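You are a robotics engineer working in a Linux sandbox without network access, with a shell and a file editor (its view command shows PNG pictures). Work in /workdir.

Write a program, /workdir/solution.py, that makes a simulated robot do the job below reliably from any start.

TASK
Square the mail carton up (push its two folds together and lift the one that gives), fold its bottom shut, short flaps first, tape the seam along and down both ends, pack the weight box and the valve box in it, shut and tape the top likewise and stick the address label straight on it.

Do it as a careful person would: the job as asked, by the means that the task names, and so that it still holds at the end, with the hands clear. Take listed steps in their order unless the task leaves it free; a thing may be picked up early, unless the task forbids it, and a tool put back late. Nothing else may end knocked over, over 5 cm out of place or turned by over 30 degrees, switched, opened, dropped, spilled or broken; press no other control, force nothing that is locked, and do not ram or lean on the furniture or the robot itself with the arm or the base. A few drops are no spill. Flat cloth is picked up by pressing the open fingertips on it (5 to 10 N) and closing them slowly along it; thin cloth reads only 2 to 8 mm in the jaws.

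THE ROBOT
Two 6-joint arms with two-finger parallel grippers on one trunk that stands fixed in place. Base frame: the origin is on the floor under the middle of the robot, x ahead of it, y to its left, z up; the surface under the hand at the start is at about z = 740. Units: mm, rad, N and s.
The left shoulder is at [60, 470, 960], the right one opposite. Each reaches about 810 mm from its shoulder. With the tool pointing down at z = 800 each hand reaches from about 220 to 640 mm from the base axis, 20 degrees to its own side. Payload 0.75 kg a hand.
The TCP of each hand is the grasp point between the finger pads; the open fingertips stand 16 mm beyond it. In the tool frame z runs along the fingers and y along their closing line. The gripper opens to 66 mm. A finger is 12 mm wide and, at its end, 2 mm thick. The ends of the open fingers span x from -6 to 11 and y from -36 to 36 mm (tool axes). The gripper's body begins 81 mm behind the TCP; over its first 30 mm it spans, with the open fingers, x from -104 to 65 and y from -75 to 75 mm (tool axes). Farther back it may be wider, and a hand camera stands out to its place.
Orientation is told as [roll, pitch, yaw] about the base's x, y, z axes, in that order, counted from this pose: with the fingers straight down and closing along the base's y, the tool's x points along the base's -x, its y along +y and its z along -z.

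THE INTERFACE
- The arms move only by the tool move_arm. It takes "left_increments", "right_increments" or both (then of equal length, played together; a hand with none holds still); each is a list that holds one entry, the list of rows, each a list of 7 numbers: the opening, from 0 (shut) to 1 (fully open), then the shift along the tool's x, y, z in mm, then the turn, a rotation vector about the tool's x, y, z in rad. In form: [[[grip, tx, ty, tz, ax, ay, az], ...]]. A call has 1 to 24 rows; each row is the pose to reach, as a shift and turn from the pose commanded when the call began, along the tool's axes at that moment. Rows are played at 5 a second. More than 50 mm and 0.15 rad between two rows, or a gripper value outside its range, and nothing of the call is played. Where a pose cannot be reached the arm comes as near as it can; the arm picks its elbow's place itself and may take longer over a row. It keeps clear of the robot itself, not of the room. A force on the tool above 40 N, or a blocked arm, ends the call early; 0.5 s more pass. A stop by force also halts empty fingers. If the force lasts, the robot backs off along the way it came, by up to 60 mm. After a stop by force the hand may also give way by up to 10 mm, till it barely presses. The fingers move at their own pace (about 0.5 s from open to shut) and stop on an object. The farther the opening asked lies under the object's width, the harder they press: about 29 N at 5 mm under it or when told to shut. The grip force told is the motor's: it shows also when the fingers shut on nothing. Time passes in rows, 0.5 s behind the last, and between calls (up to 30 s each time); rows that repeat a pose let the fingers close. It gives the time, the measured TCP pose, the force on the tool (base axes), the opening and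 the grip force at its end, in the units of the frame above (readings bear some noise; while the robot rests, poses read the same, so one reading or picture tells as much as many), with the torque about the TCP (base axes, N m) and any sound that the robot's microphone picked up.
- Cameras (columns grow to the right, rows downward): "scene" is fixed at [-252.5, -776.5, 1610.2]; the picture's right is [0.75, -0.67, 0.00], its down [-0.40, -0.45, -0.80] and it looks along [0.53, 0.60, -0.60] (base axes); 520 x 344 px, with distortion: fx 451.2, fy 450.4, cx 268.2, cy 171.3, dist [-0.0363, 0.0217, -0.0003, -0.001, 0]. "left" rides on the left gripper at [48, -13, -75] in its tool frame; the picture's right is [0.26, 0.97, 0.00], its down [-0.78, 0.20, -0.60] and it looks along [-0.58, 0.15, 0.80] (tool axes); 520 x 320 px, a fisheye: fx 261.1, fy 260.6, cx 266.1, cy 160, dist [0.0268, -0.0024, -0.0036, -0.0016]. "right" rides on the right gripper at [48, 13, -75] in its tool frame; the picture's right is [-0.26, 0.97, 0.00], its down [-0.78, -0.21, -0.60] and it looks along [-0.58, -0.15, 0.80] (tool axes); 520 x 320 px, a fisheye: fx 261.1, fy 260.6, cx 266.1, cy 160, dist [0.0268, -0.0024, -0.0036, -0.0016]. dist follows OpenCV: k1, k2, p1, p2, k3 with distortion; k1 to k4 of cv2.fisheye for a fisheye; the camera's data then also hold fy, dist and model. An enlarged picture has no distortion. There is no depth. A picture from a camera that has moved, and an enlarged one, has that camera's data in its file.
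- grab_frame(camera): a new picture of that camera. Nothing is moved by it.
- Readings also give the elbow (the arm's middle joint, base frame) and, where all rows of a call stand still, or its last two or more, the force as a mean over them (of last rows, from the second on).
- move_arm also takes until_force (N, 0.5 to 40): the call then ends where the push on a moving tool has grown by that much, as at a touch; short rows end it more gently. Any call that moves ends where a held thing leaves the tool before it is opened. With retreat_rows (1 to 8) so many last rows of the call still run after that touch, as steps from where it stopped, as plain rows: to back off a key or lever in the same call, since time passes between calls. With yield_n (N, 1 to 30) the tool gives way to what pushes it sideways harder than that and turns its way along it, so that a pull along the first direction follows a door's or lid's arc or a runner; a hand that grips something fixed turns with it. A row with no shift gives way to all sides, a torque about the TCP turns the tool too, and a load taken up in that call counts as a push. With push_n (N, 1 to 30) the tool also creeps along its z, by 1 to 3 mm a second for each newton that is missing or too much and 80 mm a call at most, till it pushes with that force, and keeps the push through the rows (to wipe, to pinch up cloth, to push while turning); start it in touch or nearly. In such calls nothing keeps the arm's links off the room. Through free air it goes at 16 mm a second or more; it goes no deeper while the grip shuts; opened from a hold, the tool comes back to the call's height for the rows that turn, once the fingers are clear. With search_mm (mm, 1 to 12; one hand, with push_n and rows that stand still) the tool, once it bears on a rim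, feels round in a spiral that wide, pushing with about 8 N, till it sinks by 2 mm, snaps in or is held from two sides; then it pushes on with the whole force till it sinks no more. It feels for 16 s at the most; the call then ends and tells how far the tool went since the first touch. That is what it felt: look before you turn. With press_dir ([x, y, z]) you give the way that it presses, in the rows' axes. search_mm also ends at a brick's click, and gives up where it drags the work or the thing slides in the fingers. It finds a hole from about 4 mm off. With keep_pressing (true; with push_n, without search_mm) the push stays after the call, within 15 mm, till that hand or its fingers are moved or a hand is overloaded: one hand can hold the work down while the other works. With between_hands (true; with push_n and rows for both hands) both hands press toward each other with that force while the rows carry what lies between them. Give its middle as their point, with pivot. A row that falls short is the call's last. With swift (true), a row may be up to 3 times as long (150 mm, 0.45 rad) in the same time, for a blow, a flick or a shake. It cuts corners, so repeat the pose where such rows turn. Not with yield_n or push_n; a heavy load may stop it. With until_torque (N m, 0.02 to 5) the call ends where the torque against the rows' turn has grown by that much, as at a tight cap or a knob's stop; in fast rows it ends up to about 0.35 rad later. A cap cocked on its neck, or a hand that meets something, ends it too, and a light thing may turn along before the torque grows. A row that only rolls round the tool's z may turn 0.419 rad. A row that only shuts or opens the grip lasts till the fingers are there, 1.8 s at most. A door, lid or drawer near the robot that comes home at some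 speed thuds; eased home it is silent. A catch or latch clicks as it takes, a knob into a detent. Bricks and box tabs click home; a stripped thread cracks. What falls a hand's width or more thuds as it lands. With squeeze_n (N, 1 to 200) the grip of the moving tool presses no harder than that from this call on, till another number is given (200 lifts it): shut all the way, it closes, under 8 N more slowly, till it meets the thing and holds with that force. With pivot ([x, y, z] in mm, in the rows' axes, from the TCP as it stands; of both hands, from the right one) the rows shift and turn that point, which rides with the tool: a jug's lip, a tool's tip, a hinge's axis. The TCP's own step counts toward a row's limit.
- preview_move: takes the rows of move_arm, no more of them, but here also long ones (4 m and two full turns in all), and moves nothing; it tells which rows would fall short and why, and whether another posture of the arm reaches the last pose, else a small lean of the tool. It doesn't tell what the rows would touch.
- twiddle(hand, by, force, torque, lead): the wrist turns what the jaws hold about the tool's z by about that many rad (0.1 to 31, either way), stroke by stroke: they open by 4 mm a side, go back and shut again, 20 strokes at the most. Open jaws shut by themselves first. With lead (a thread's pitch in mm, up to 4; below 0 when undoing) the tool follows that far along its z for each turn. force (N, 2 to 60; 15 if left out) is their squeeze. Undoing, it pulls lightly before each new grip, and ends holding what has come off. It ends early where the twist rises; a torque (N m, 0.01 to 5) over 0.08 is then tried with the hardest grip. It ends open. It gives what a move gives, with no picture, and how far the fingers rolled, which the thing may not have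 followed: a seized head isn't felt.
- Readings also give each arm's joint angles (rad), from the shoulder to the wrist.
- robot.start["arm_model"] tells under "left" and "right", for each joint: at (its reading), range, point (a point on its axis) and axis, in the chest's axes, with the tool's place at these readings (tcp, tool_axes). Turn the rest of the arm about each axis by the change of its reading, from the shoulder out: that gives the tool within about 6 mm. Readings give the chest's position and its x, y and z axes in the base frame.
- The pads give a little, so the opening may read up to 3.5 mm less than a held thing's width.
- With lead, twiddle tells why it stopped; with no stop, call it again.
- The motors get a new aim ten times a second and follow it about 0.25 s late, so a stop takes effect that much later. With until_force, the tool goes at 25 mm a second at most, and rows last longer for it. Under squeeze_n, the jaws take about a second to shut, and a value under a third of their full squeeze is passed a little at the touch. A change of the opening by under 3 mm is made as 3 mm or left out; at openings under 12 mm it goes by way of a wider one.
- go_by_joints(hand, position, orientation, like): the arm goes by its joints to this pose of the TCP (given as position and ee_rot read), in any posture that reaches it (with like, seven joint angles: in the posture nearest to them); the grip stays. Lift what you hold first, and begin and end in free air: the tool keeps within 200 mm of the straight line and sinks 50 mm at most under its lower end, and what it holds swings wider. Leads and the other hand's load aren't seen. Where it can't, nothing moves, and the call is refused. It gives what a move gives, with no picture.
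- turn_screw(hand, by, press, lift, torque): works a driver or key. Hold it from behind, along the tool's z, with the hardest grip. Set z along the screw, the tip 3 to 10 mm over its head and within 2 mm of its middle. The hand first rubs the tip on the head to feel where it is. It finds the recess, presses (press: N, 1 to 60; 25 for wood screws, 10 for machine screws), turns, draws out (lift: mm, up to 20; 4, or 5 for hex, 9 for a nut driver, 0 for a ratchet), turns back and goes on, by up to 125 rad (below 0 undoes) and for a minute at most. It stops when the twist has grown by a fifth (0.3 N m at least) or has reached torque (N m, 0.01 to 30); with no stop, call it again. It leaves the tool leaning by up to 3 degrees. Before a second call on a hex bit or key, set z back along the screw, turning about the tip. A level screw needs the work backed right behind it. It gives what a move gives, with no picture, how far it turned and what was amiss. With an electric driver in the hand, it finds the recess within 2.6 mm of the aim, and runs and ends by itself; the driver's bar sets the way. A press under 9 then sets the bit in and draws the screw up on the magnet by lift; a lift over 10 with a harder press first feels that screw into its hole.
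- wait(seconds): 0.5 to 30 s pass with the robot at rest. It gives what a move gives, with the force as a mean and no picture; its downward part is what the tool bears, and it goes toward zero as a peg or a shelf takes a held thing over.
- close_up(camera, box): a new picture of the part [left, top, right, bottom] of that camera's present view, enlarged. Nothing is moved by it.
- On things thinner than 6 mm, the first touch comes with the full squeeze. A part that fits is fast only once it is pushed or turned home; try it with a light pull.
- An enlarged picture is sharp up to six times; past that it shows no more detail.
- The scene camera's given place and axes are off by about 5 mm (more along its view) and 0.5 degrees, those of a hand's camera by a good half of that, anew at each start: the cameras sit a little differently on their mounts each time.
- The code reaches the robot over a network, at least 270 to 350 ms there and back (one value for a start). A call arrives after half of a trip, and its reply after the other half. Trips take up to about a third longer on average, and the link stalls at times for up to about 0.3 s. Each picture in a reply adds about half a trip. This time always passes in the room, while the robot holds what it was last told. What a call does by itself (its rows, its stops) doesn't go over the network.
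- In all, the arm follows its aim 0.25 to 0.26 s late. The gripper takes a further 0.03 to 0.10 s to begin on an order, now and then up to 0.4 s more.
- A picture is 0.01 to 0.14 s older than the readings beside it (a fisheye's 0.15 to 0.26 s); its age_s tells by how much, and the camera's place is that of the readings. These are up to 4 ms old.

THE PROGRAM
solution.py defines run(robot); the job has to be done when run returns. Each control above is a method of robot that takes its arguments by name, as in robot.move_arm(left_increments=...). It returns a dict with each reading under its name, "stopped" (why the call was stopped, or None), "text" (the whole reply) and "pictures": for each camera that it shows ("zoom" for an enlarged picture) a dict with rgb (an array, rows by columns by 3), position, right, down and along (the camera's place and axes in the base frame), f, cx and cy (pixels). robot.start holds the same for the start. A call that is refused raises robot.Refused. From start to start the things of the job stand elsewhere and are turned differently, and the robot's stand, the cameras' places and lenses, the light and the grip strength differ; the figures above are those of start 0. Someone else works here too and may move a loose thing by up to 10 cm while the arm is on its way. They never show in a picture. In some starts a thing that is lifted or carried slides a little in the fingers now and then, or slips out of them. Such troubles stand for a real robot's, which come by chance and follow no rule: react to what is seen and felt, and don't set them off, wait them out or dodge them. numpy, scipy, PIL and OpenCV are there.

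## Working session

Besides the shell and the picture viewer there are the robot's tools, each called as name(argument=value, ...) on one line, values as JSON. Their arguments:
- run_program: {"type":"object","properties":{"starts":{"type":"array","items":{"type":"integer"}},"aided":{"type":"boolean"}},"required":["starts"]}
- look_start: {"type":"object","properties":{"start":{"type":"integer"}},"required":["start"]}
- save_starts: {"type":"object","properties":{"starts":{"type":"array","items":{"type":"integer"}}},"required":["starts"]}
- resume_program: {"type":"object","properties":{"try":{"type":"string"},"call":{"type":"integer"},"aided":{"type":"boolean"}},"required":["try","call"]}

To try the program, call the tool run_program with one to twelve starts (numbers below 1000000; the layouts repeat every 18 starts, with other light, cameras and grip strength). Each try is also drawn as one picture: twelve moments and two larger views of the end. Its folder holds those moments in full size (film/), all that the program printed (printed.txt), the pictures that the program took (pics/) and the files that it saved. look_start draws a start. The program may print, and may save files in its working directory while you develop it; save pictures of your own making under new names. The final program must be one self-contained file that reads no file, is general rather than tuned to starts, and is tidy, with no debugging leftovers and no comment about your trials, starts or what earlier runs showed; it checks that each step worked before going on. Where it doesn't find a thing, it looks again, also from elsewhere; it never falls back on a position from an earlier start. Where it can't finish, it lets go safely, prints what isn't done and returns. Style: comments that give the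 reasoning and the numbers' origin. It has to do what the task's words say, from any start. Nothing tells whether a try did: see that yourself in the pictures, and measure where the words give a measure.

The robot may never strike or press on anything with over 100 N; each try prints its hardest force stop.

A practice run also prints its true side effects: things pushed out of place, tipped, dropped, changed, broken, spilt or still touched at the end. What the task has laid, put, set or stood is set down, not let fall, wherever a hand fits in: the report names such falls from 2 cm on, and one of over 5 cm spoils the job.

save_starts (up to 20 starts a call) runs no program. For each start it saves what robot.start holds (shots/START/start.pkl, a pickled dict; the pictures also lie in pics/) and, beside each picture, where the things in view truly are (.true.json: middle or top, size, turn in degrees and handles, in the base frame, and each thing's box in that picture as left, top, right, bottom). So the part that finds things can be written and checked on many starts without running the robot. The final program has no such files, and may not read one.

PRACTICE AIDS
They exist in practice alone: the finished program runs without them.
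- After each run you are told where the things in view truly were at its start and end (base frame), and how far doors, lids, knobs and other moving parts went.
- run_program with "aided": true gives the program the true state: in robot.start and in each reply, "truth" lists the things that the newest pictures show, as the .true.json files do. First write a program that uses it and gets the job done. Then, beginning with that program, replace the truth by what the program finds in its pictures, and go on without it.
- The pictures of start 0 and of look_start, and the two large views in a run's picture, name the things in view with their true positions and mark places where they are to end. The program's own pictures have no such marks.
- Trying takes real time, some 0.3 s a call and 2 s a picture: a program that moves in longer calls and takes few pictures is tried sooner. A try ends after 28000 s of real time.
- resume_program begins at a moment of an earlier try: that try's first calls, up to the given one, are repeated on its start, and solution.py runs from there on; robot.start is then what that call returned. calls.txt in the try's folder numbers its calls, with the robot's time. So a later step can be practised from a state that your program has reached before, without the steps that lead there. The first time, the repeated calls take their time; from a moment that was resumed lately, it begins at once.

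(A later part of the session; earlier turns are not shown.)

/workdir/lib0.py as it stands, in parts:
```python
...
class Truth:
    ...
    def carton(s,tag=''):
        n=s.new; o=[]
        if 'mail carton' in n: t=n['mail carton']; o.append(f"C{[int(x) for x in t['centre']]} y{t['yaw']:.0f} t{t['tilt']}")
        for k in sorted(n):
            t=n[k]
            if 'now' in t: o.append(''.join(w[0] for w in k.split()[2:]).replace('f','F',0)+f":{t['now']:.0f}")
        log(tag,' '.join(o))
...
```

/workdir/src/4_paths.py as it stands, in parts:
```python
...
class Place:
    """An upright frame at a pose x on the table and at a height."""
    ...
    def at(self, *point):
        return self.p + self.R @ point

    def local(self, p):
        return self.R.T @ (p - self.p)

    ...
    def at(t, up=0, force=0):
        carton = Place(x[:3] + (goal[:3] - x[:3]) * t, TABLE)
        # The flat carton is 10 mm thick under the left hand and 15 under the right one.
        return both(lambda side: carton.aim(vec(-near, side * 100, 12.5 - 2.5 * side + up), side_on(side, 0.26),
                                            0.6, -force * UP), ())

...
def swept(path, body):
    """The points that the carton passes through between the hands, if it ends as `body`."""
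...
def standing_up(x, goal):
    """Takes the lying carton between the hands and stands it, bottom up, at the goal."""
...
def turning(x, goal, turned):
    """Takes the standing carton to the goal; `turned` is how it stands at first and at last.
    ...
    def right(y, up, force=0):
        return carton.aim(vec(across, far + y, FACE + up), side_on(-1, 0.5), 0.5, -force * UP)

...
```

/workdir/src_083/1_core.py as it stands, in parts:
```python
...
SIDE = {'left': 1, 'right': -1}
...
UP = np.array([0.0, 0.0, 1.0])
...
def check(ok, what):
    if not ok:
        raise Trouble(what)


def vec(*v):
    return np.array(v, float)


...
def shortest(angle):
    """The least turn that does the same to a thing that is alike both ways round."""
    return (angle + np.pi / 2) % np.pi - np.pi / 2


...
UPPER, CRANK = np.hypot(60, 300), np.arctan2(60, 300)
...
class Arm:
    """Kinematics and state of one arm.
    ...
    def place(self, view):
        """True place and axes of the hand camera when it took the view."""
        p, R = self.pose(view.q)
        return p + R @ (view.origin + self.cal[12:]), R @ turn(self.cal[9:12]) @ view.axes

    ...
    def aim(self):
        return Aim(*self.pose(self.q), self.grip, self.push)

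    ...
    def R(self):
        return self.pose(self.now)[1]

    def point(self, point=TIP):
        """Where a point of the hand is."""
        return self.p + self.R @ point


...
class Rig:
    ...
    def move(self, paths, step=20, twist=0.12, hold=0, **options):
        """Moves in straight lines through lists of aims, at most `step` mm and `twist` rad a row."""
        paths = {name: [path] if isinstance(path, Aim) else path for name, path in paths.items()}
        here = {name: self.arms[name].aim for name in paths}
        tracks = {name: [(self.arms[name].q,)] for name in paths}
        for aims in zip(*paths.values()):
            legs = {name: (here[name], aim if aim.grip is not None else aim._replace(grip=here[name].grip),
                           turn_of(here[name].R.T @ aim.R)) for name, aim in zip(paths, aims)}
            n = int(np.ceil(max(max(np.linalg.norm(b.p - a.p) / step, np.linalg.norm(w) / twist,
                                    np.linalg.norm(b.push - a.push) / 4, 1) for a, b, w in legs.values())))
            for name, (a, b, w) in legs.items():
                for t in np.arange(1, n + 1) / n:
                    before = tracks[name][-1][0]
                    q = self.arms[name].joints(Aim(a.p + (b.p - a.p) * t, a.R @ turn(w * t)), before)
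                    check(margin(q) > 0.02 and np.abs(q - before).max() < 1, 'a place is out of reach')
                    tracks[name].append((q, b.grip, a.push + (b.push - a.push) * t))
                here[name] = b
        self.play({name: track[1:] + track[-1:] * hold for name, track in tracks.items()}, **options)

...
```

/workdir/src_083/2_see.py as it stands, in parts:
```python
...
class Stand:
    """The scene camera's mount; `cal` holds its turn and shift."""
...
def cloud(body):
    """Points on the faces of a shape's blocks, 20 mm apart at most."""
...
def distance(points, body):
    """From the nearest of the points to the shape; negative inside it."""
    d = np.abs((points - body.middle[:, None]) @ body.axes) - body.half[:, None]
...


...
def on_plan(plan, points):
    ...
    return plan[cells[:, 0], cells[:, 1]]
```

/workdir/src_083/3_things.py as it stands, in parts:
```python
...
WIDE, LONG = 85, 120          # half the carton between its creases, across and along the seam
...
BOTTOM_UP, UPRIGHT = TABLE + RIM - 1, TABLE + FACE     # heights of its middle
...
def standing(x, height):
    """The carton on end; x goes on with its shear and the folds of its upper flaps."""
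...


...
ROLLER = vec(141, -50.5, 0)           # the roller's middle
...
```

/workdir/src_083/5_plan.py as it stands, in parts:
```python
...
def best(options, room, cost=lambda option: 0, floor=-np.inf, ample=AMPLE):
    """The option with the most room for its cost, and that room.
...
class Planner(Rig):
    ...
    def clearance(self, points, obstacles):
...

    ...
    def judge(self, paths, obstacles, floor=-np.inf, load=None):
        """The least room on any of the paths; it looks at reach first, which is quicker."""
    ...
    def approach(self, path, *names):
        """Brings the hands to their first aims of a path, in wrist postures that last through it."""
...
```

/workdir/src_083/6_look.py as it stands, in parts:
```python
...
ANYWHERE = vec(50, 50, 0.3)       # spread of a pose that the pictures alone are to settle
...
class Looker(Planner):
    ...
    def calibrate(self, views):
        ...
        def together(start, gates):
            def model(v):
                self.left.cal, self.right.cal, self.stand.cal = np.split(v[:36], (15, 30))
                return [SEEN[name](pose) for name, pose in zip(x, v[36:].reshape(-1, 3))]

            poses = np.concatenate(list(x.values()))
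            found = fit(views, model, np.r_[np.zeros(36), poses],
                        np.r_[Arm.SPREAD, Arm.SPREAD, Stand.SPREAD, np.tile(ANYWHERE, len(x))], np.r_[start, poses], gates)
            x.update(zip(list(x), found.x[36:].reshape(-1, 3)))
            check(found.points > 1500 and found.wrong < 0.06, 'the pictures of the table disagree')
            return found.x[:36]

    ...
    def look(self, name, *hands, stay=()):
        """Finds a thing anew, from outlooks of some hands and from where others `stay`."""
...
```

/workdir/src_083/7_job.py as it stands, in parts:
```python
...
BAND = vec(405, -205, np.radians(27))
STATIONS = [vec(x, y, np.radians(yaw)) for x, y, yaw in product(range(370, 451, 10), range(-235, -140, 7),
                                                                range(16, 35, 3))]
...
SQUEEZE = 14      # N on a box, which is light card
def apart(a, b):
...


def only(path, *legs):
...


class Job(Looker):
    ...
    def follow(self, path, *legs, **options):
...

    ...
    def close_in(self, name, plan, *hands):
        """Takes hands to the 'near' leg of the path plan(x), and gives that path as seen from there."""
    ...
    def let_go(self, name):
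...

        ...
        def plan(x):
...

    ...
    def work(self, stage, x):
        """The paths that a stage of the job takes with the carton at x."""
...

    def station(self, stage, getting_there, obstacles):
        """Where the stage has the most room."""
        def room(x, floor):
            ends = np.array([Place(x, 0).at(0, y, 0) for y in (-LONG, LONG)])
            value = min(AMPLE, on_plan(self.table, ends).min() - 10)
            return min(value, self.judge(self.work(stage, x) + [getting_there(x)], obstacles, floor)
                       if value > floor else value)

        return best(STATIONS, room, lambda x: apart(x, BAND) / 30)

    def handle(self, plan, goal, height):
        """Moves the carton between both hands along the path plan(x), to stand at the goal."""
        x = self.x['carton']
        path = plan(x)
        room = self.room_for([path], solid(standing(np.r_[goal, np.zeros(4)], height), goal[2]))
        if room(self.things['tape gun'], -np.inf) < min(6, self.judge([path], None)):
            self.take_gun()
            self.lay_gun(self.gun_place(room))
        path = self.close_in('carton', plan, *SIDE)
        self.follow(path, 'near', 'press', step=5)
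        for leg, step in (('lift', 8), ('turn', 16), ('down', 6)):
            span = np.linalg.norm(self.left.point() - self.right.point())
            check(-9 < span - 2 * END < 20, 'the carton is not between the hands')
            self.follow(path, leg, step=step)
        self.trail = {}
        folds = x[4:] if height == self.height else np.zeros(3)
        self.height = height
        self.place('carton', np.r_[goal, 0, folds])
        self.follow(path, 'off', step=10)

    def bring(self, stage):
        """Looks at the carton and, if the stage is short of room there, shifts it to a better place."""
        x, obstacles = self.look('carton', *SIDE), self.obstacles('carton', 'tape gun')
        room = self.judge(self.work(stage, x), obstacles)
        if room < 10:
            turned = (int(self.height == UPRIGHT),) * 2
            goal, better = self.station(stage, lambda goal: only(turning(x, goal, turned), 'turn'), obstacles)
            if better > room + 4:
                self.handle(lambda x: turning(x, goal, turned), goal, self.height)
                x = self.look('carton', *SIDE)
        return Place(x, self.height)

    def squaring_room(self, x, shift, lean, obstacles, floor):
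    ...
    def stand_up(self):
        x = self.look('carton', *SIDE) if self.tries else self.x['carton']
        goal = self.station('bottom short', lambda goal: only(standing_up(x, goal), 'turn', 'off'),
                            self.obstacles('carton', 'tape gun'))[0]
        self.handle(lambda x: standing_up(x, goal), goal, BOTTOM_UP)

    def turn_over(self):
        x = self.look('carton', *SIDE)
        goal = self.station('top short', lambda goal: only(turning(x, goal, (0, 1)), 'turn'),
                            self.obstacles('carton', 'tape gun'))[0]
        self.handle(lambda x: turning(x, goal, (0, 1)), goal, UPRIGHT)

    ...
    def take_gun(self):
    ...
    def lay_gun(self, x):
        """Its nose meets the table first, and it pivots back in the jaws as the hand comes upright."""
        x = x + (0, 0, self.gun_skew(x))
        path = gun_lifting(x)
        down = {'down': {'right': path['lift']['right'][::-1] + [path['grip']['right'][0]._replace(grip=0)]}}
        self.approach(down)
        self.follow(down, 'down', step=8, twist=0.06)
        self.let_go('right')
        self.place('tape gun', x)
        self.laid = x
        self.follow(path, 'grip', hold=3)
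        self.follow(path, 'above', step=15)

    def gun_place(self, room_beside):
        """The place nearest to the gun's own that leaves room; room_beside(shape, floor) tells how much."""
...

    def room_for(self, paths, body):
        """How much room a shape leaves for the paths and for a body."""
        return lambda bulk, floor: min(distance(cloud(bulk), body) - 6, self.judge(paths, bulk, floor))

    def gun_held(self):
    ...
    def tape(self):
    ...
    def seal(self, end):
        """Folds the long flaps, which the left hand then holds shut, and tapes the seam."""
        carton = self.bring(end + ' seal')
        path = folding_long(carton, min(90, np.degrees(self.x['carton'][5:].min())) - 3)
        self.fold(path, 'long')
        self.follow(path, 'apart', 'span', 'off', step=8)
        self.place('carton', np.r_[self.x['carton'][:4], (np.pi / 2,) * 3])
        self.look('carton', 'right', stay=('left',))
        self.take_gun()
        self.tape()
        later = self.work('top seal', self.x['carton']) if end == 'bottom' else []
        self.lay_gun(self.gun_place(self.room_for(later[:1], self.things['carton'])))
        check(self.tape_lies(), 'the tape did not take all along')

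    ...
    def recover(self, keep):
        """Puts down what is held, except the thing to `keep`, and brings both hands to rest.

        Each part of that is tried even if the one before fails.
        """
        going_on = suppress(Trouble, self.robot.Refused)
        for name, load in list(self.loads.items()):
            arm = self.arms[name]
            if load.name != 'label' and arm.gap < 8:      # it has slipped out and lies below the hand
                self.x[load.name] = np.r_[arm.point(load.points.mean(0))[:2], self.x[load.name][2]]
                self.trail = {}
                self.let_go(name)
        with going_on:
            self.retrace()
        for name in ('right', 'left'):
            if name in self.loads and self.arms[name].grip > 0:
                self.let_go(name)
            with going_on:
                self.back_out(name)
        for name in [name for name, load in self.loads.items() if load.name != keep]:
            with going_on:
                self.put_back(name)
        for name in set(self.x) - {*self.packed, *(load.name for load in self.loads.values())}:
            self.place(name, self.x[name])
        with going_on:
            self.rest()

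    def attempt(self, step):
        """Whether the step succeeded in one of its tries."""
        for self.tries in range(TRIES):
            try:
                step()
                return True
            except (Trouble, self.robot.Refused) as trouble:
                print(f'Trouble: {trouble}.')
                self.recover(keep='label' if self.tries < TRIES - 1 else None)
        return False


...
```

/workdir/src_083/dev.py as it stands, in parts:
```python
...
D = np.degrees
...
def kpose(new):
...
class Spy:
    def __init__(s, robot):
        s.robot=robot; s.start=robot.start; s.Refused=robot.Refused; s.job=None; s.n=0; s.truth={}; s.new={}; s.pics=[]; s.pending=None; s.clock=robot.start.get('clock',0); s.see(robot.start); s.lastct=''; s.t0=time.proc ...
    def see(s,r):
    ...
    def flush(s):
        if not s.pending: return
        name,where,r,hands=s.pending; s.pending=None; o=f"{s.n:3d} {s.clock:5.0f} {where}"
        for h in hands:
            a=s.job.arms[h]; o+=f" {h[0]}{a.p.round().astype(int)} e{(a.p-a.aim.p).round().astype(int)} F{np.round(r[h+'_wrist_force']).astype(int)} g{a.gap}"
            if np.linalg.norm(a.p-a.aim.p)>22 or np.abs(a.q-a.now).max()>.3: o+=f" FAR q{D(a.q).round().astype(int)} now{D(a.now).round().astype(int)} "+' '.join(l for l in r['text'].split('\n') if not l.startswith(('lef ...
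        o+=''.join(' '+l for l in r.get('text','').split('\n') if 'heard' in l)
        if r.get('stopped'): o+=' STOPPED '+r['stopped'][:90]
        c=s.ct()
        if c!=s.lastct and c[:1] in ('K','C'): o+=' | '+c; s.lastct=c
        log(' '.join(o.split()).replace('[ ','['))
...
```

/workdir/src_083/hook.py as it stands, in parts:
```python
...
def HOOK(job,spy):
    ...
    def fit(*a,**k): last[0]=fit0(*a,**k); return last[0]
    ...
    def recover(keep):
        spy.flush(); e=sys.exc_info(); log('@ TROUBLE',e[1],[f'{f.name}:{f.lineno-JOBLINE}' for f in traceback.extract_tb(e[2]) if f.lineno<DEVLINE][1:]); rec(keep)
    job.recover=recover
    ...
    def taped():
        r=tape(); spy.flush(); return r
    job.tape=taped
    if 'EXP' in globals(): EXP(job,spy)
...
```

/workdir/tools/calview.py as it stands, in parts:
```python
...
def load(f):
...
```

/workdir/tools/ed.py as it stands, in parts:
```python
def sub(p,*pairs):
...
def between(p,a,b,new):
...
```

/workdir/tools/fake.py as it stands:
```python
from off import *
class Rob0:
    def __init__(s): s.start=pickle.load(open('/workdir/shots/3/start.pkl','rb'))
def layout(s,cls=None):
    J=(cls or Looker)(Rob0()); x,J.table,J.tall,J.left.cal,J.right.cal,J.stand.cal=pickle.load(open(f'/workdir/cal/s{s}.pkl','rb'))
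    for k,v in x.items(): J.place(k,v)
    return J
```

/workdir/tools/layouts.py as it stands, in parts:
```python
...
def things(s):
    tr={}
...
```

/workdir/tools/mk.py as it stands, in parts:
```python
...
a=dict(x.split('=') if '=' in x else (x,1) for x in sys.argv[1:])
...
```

```bash
cd /workdir && python3 - <<'E'
import sys; sys.path.insert(0,'tools')
from ed import *
between('7_job.py','    def station(self','        path = self.close_in(\'carton\', plan, *SIDE)','''    def landing(self, goal, height):
        """The carton's pose once it stands at the goal; if it was turned, its upper flaps are yet unfolded."""
        return np.r_[goal, 0, self.x['carton'][4:] if height == self.height else np.zeros(3)]

    def station(self, stage, plan):
        """Where the stage has the most room, together with the path plan(goal) that leads there."""
        obstacles, height = self.obstacles('carton', 'tape gun'), UPRIGHT if 'top' in stage else BOTTOM_UP

        def room(goal, floor):
            ends, path = np.array([Place(goal, 0).at(0, y, 0) for y in (-LONG, LONG)]), plan(goal)
            value = on_plan(self.table, ends).min() - 10
            if value > floor:
                value = min(value, self.judge(self.work(stage, goal) + [only(path, 'turn', 'off')], obstacles, floor))
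            if value > floor:
                value = min(value, self.clearance(swept(path, standing(self.landing(goal, height), height)), obstacles))
            return value

        return best(STATIONS, room, lambda goal: apart(goal, BAND) / 30)

    def handle(self, plan, goal, height):
        """Moves the carton between both hands along the path plan(x), to stand at the goal."""
        path, end = plan(self.x['carton']), self.landing(goal, height)
        room = self.room_for([path], swept(path, standing(end, height)))
        if room(self.things['tape gun'], -np.inf) < min(6, self.judge([path], None)):
            self.take_gun()
            self.lay_gun(self.gun_place(room))
''')
sub('7_job.py','''        folds = x[4:] if height == self.height else np.zeros(3)
        self.height = height
        self.place('carton', np.r_[goal, 0, folds])
''','''        self.height = height
        self.place('carton', end)
''',
'''        x, obstacles = self.look('carton', *SIDE), self.obstacles('carton', 'tape gun')
        room = self.judge(self.work(stage, x), obstacles)
''','''        x = self.look('carton', *SIDE)
        room = self.judge(self.work(stage, x), self.obstacles('carton', 'tape gun'))
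''',
'''self.station(stage, lambda goal: only(turning(x, goal, turned), 'turn'), obstacles)''','''self.station(stage, lambda goal: turning(x, goal, turned))''',
'''        goal = self.station('bottom short', lambda goal: only(standing_up(x, goal), 'turn', 'off'),
                            self.obstacles('carton', 'tape gun'))[0]
''','''        goal = self.station('bottom short', partial(standing_up, x))[0]
''',
'''        goal = self.station('top short', lambda goal: only(turning(x, goal, (0, 1)), 'turn'),
                            self.obstacles('carton', 'tape gun'))[0]
''','''        goal = self.station('top short', lambda goal: turning(x, goal, (0, 1)))[0]
''',
'''    def room_for(self, paths, body):
        """How much room a shape leaves for the paths and for a body."""
        return lambda bulk, floor: min(distance(cloud(bulk), body) - 6, self.judge(paths, bulk, floor))
''','''    def room_for(self, paths, points):
        """How much room a shape leaves for the paths and for points of the carton."""
        return lambda bulk, floor: min(distance(points, bulk) - 6, self.judge(paths, bulk, floor))
''',
'''self.room_for(later[:1], self.things['carton'])''','''self.room_for(later[:1], cloud(self.things['carton']))''',
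'''        down = {'down': {'right': path['lift']['right'][::-1] + [path['grip']['right'][0]._replace(grip=0)]}}
        self.approach(down)
        self.follow(down, 'down', step=8, twist=0.06)
        self.let_go('right')
        self.place('tape gun', x)
        self.laid = x
        self.follow(path, 'grip', hold=3)
''','''        down, end = {'down': {'right': path['lift']['right'][::-1]}}, path['grip']['right'][0]
        self.approach(down)
        self.follow(down, 'down', step=8, twist=0.06)
        with suppress(Trouble):       # if it has sunk in the jaws, it lies on the table before the hand is down
            self.move({'right': end._replace(p=end.p + 3 * UP, grip=0)}, step=5, squeeze_n=SQUEEZE)
        self.let_go('right')
        self.place('tape gun', x)
        self.laid = x
        self.move({'right': self.right.aim._replace(grip=end.grip)}, hold=3)
''',
'''            try:
                step()
                return True
            except (Trouble, self.robot.Refused) as trouble:
''','''            try:
                check(all(load.name == 'label' for load in self.loads.values()), 'a hand is not free')
                step()
                return True
            except Exception as trouble:      # whatever it is, the hands must not be left where they are
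''',
'''        going_on = suppress(Trouble, self.robot.Refused)
''','''        going_on = suppress(Exception)
''')
sub('6_look.py','''            found = fit(views, model, np.r_[np.zeros(36), poses],
                        np.r_[Arm.SPREAD, Arm.SPREAD, Stand.SPREAD, np.tile(ANYWHERE, len(x))], np.r_[start, poses], gates)
''','''            spread = np.r_[Arm.SPREAD, Arm.SPREAD, Stand.SPREAD, np.tile(ANYWHERE, len(x))]
            found = fit(views, model, np.r_[np.zeros(36), poses], spread, np.r_[start, poses], gates)
''')
sub('1_core.py','''            n = int(np.ceil(max(max(np.linalg.norm(b.p - a.p) / step, np.linalg.norm(w) / twist,
''','''            # A stretched arm goes slower: there its joints' friction can read as an overload.
            bend = min(track[-1][0][2] for track in tracks.values()) - CRANK
            stride = min(step, np.interp(bend, (0.7, 1.2), (10, 20)))
            n = int(np.ceil(max(max(np.linalg.norm(b.p - a.p) / stride, np.linalg.norm(w) / twist,
''')
sub('hook.py',"""if f.lineno<DEVLINE][1:]); rec(keep)""","""if f.lineno<DEVLINE][1:],'' if isinstance(e[1],Trouble) else 'Error '+repr(e[1])); rec(keep)""",
"""        r=tape(); spy.flush(); return r
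""","""        spy.extra=roller
        try: tape()
        finally: spy.flush(); spy.extra=None
    def roller():
        t=spy.new.get('red tape gun'); k=kpose(spy.new)
        if not t or not k: return ''
        c,h=np.array(t['centre']),np.array(t['handles'][0]); G=Rotation.align_vectors([c-h,-job.right.R[:,1]],[vec(93,17.6,0),vec(0,1,0)],[100,1])[0].as_matrix()
        y=k[1][:,1]; K=Place((*k[0][:2],shortest(np.arctan2(-y[0],y[1]))),k[0][2]); a=job.right; C=Place(job.x['carton'],job.height)
        return ' ROLL%s ax%s est%s'%(K.local(c+G@ROLLER).round().astype(int),D(K.R.T@G[:,2])[1:].round().astype(int),C.local(a.point(a.tip)).round().astype(int))
""")
sub('dev.py',"s.job=None;","s.job=None; s.extra=None;","        if r.get('stopped'): o+=","        if s.extra and 'right' in hands: o+=s.extra()\n        if r.get('stopped'): o+=")
E
python3 tools/mk.py && python3 tools/smoke.py; cat tools/dry2.py | head -40;  python3 - <<'E'
import json,glob,numpy as np
o=[]
for f in glob.glob('/workdir/runs/083_*/truth.json'):
    t=json.load(open(f))['red tape gun']
    if t['tilt']<3:
        d=np.subtract(t['handles'][0],t['centre']); a=np.radians(t['yaw']); o.append([d[0]*np.cos(a)+d[1]*np.sin(a),-d[0]*np.sin(a)+d[1]*np.cos(a),d[2]])
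print(np.round(o,1))
E
```

```text
Trouble: first call move_arm.
Trouble: first call move_arm.
Trouble: first call move_arm.
Trouble: first call move_arm.
Trouble: first call move_arm.
===== END
"""dry2.py layouts... : kinematic dry run with perfect vision"""
from fake import *
import traceback
class KRob:
    Refused=KeyError
    def __init__(s): s.start=Rob0().start
class Dry(Job):
    n=0; rows=0
    def play(s,tracks,**o):
        s.n+=1+len(next(iter(tracks.values())))//24; s.rows+=len(next(iter(tracks.values())))
        for k,pts in enumerate(zip(*tracks.values())):
            for h,(q,g,f) in zip(tracks,pts):
                a=s.arms[h]; a.q=a.now=q; a.grip=g; a.push=f
            if k%2 and k<len(tracks[h])-1: continue
            H={h:moved(hand(h,round(a.grip,1))[0],a.p,a.R) for h,a in s.arms.items()}
            for h in tracks:
                a=s.arms[h]; o='left' if h=='right' else 'right'; P=hand(h,round(a.grip,1))[1]
                if h in s.loads and s.where[0] in 'ta': P=np.vstack([P,s.loads[h].points])
                P=a.p+P@a.R.T; pts_=s.arms[o].chain(s.arms[o].q)[3]; F=np.linspace(pts_[2],pts_[3],8)
                d={'hand':distance(P,H[o]),'fore':np.linalg.norm(P[:,None]-F,axis=2).min()-35,'plat':distance(P,PLATFORM),'slack':slack(a.q),'easel':s.clearance(P,PLATFORM) }
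                if d['easel']==d['plat']: del d['easel']
                if s.where=='travel': del d['slack']
                for n_,b in s.things.items():
                    if s.where=='travel' or n_!='carton' and not (n_ in BOXES and n_==s.cur) and not (n_=='tape gun' and 'gun' in s.where) and not (n_=='label' and 'label' in s.where): d[n_+('T' if s.where=='travel' else '')]=distance(P,b)
                for n_,v in d.items():
                    key=h[0]+':'+n_
                    if v<s.worst.get(key,(6,))[0]: s.worst[key]=(v,s.where)
    def move(s,*a,**k):
        s.where=[f.name for f in traceback.extract_stack() if f.filename=='src' and f.name not in('follow','fold')][-1]; return Job.move(s,*a,**k)
    def swing(s,*a): s.where='travel'; return Job.swing(s,*a)
    def wait(s,t): s.rows+=5*t
    def view(s,c): s.rows+=5
    def close_up(s,*a): s.rows+=5
    def holds(s,*a): pass
    def holds_gun(s): pass
    def gun_held(s): return GUN_HELD
    def tape_lies(s): s.outlook('right',Place(s.x['carton'],s.height).at(0,-190,0),330); s.look('carton','left'); return True
    def label_in_hand(s): s.outlook('right',s.left.point(),260); return s.skew,0,0
    def lies_inside(s,name): s.outlook('right',Place(s.x['carton'],TABLE+60).p,300); return True
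    def check_label(s): s.look('carton',*SIDE)
[[-93.7 -16.5   0. ]
 [-94.1 -18.5   0. ]
 [-94.1 -17.2   0. ]
 [-93.4 -17.    0. ]
 [-94.1 -17.8   0. ]
 [-93.3 -17.2   0. ]
 [-94.1 -17.9   0. ]
 [-93.3 -17.2   0. ]]
```

```bash
cd /workdir && sed -n 40,80p tools/dry2.py; cat tools/par.sh; (time bash tools/par.sh dry2.py 17 -- 4 9 13 0 12 17) 2>&1 | cut -c1-260
```

```text
    def check_label(s): s.look('carton',*SIDE)
    def take_box(s,name,*a): s.cur=name; return Job.take_box(s,name,*a)
    def look(s,name,*hands,stay=()):
        x=s.x[name]; points=corners(s.model(name)(x)).reshape(-1,3); point,radius=(points.min(0)+points.max(0))/2,np.ptp(points,axis=0).max()/2
        for h in hands: s.outlook(h,point,200+radius)
        s.rows+=5*(len(hands+stay)+1); return x
    def glance(s,name,*hands): s.rows+=5*(len(hands)+1); return s.x[name]
    def flip(s,name,q): a=s.arms[name]; a.q=a.now=q
    def handle(s,plan,goal,h): s.note.append('%s>%d,%d,%d'%({UPRIGHT:'U',BOTTOM_UP:'B'}[h],*goal[:2],D(goal[2])+.5)); return Job.handle(s,plan,goal,h)
    def lay_gun(s,x): s.note.append('gun%s'%(x-s.home)[:2].astype(int)); return Job.lay_gun(s,x)
    def carry(s,name,plan,goal,room): k=plan.keywords; (room<11 or k['grasp'][0] or k['grasp'][3] or s.height) and s.note.append(name[0]+'%s g%s b%d u%d r%d'%((goal*(1,1,57.3)).astype(int),','.join('%.2g'%v for v in k['grasp']),k['back'],k['up'],room)); Job.carry(s,name,plan,goal,room)
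_check=check
def check(ok,what):
    if not any(w in what for w in ('did not give','should be','did not take','slipped off')): _check(ok,what)
import off; off.check=check
_sq=squaring
def squaring(x,sh,le,h=0): off.OPT=(sh,le); return _sq(x,sh,le,h)
off.squaring=squaring
upto=int(sys.argv[1])
for L in map(int,sys.argv[2:]):
    J=layout(L,Dry); J.robot=KRob(); J.cur=None; J.home=J.laid=J.x['tape gun']; t0=time.time()
    for h,a in J.arms.items(): a.q=a.now=REST[h]
    o=[]
    for i,(name,step) in list(enumerate(J.steps()))[1:upto]:
        J.worst={}; J.note=[]; t1=time.time()
        try: step(); err=''
        except Trouble as e: err=' TROUBLE %s @%s'%(e,[f.name for f in traceback.extract_tb(e.__traceback__)][1:-2])
        if i==3 and off.OPT[1]>.3: J.note.append(str(off.OPT))
        if i==2 and J.x['carton'][0]%25==0: J.note.append('drag%s'%(J.x['carton'][:3]*(1,1,57.3)).astype(int))
        w=' '.join(f'{k}={v:.0f}@{p}' for k,(v,p) in J.worst.items())
        if w or J.note or err: o.append(f" |{i}: {' '.join(J.note)} {w}{err}"+(' (%ds)'%(time.time()-t1) if time.time()-t1>25 else ''))
        if err: break
    print('L',L,'cpu %.0f'%(time.time()-t0),'robot %.0f s'%(J.rows/5+J.n*.9),''.join(o).replace('[ ','[').replace('  ',' '),flush=True)
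#!/bin/bash
# par.sh script args -- layouts
cd /workdir/tools; export OMP_NUM_THREADS=1 OPENBLAS_NUM_THREADS=1; A=(); while [ "$1" != "--" ]; do A+=("$1"); shift; done; shift
L=("$@"); [ $# = 0 ] && L=($(seq 0 17)); rm -f /tmp/par_*; printf '%s\n' "${L[@]}" | xargs -P2 -I{} sh -c "timeout 500 python3 ${A[*]} {} > /tmp/par_{} 2>&1"; for l in "${L[@]}"; do cat /tmp/par_$l; done
L 4 cpu 17 robot 1203 s  |2: drag[450 -46  0] |4: B>400,-179,25 |6: B>410,-207,28 gun[-20 -19] gun[ 0 -79] r:slack=0@tape |7: U>400,-193,25 |9: w[360 30  0] g0,0.15,0,0 b0 u10 r12 |10: v[345 30  0] g0,0.15,0,0 b0 u10 r12 |12: U>420,-193,28 gun[0 0] r:slack=3@t
L 9 cpu 61 robot 1164 s  |2: drag[375 -200  13] l:slack=4@close_in l:plat=-2@lay_out |4: B>370,-207,16 |6: B>400,-207,28 gun[0 0] r:slack=1@tape |7: U>370,-214,19 |9: w[285  0  0] g0,0.15,0,0 b0 u55 r12 |10: v[285  0  0] g0,0.15,0,0 b0 u10 r12 |12: U>420,-200,
L 13 cpu 93 robot 1308 s  |1: w[365 544  0] g-45,0.15,0,0 b0 u10 r4 v[300 364  0] g0,0.15,0,0.45 b-40 u10 r-4 l:label=4@take_box l:plat=-4@take_box |2: gun[20 -80] drag[400 -68 13] (57s) |4: B>400,-186,25 |6: B>410,-214,28 gun[ 20 -120] |7: U>400,-200,25 |9: w
L 0 cpu 22 robot 1170 s  |4: B>420,-172,22 |6: B>400,-214,28 gun[-100 -40] gun[-20 -60] r:slack=4@tape |7: U>400,-193,25 |9: w[285  0  0] g0,0.15,0,0 b0 u10 r12 |10: v[285  0  0] g0,0.15,0,0 b0 u10 r12 |12: U>420,-200,28 gun[0 0] 
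L 12 cpu 21 robot 1168 s  |2: drag[425 -112  -6] |4: B>400,-179,25 |6: B>410,-207,28 gun[-20 -40] r:slack=-1@tape |7: U>400,-193,25 |9: w[315 15  0] g0,0.15,0,0 b0 u10 r12 |10: v[315 15  0] g0,0.15,0,0 b0 u10 r12 |12: U>420,-193,28 gun[0 0] r:slack=3@tape
L 17 cpu 61 robot 1166 s  |1: v[365 355 90] g15,0.4,3.1,0 b0 u10 r11 w[365 220  0] g0,0.15,0,0.25 b0 u10 r11 (26s) |2: drag[350 -134  6] |4: B>450,-151,16 |6: B>400,-214,28 gun[-20 -60] r:slack=4@tape |7: U>400,-193,25 |9: w[285  0  0] g0,0.15,0,0 b0 u10 r12 |

real	2m46.563s
user	4m35.036s
sys	0m1.235s
```

```bash
cd /workdir
python3 tools/mk.py
```

```text
(no output)
```

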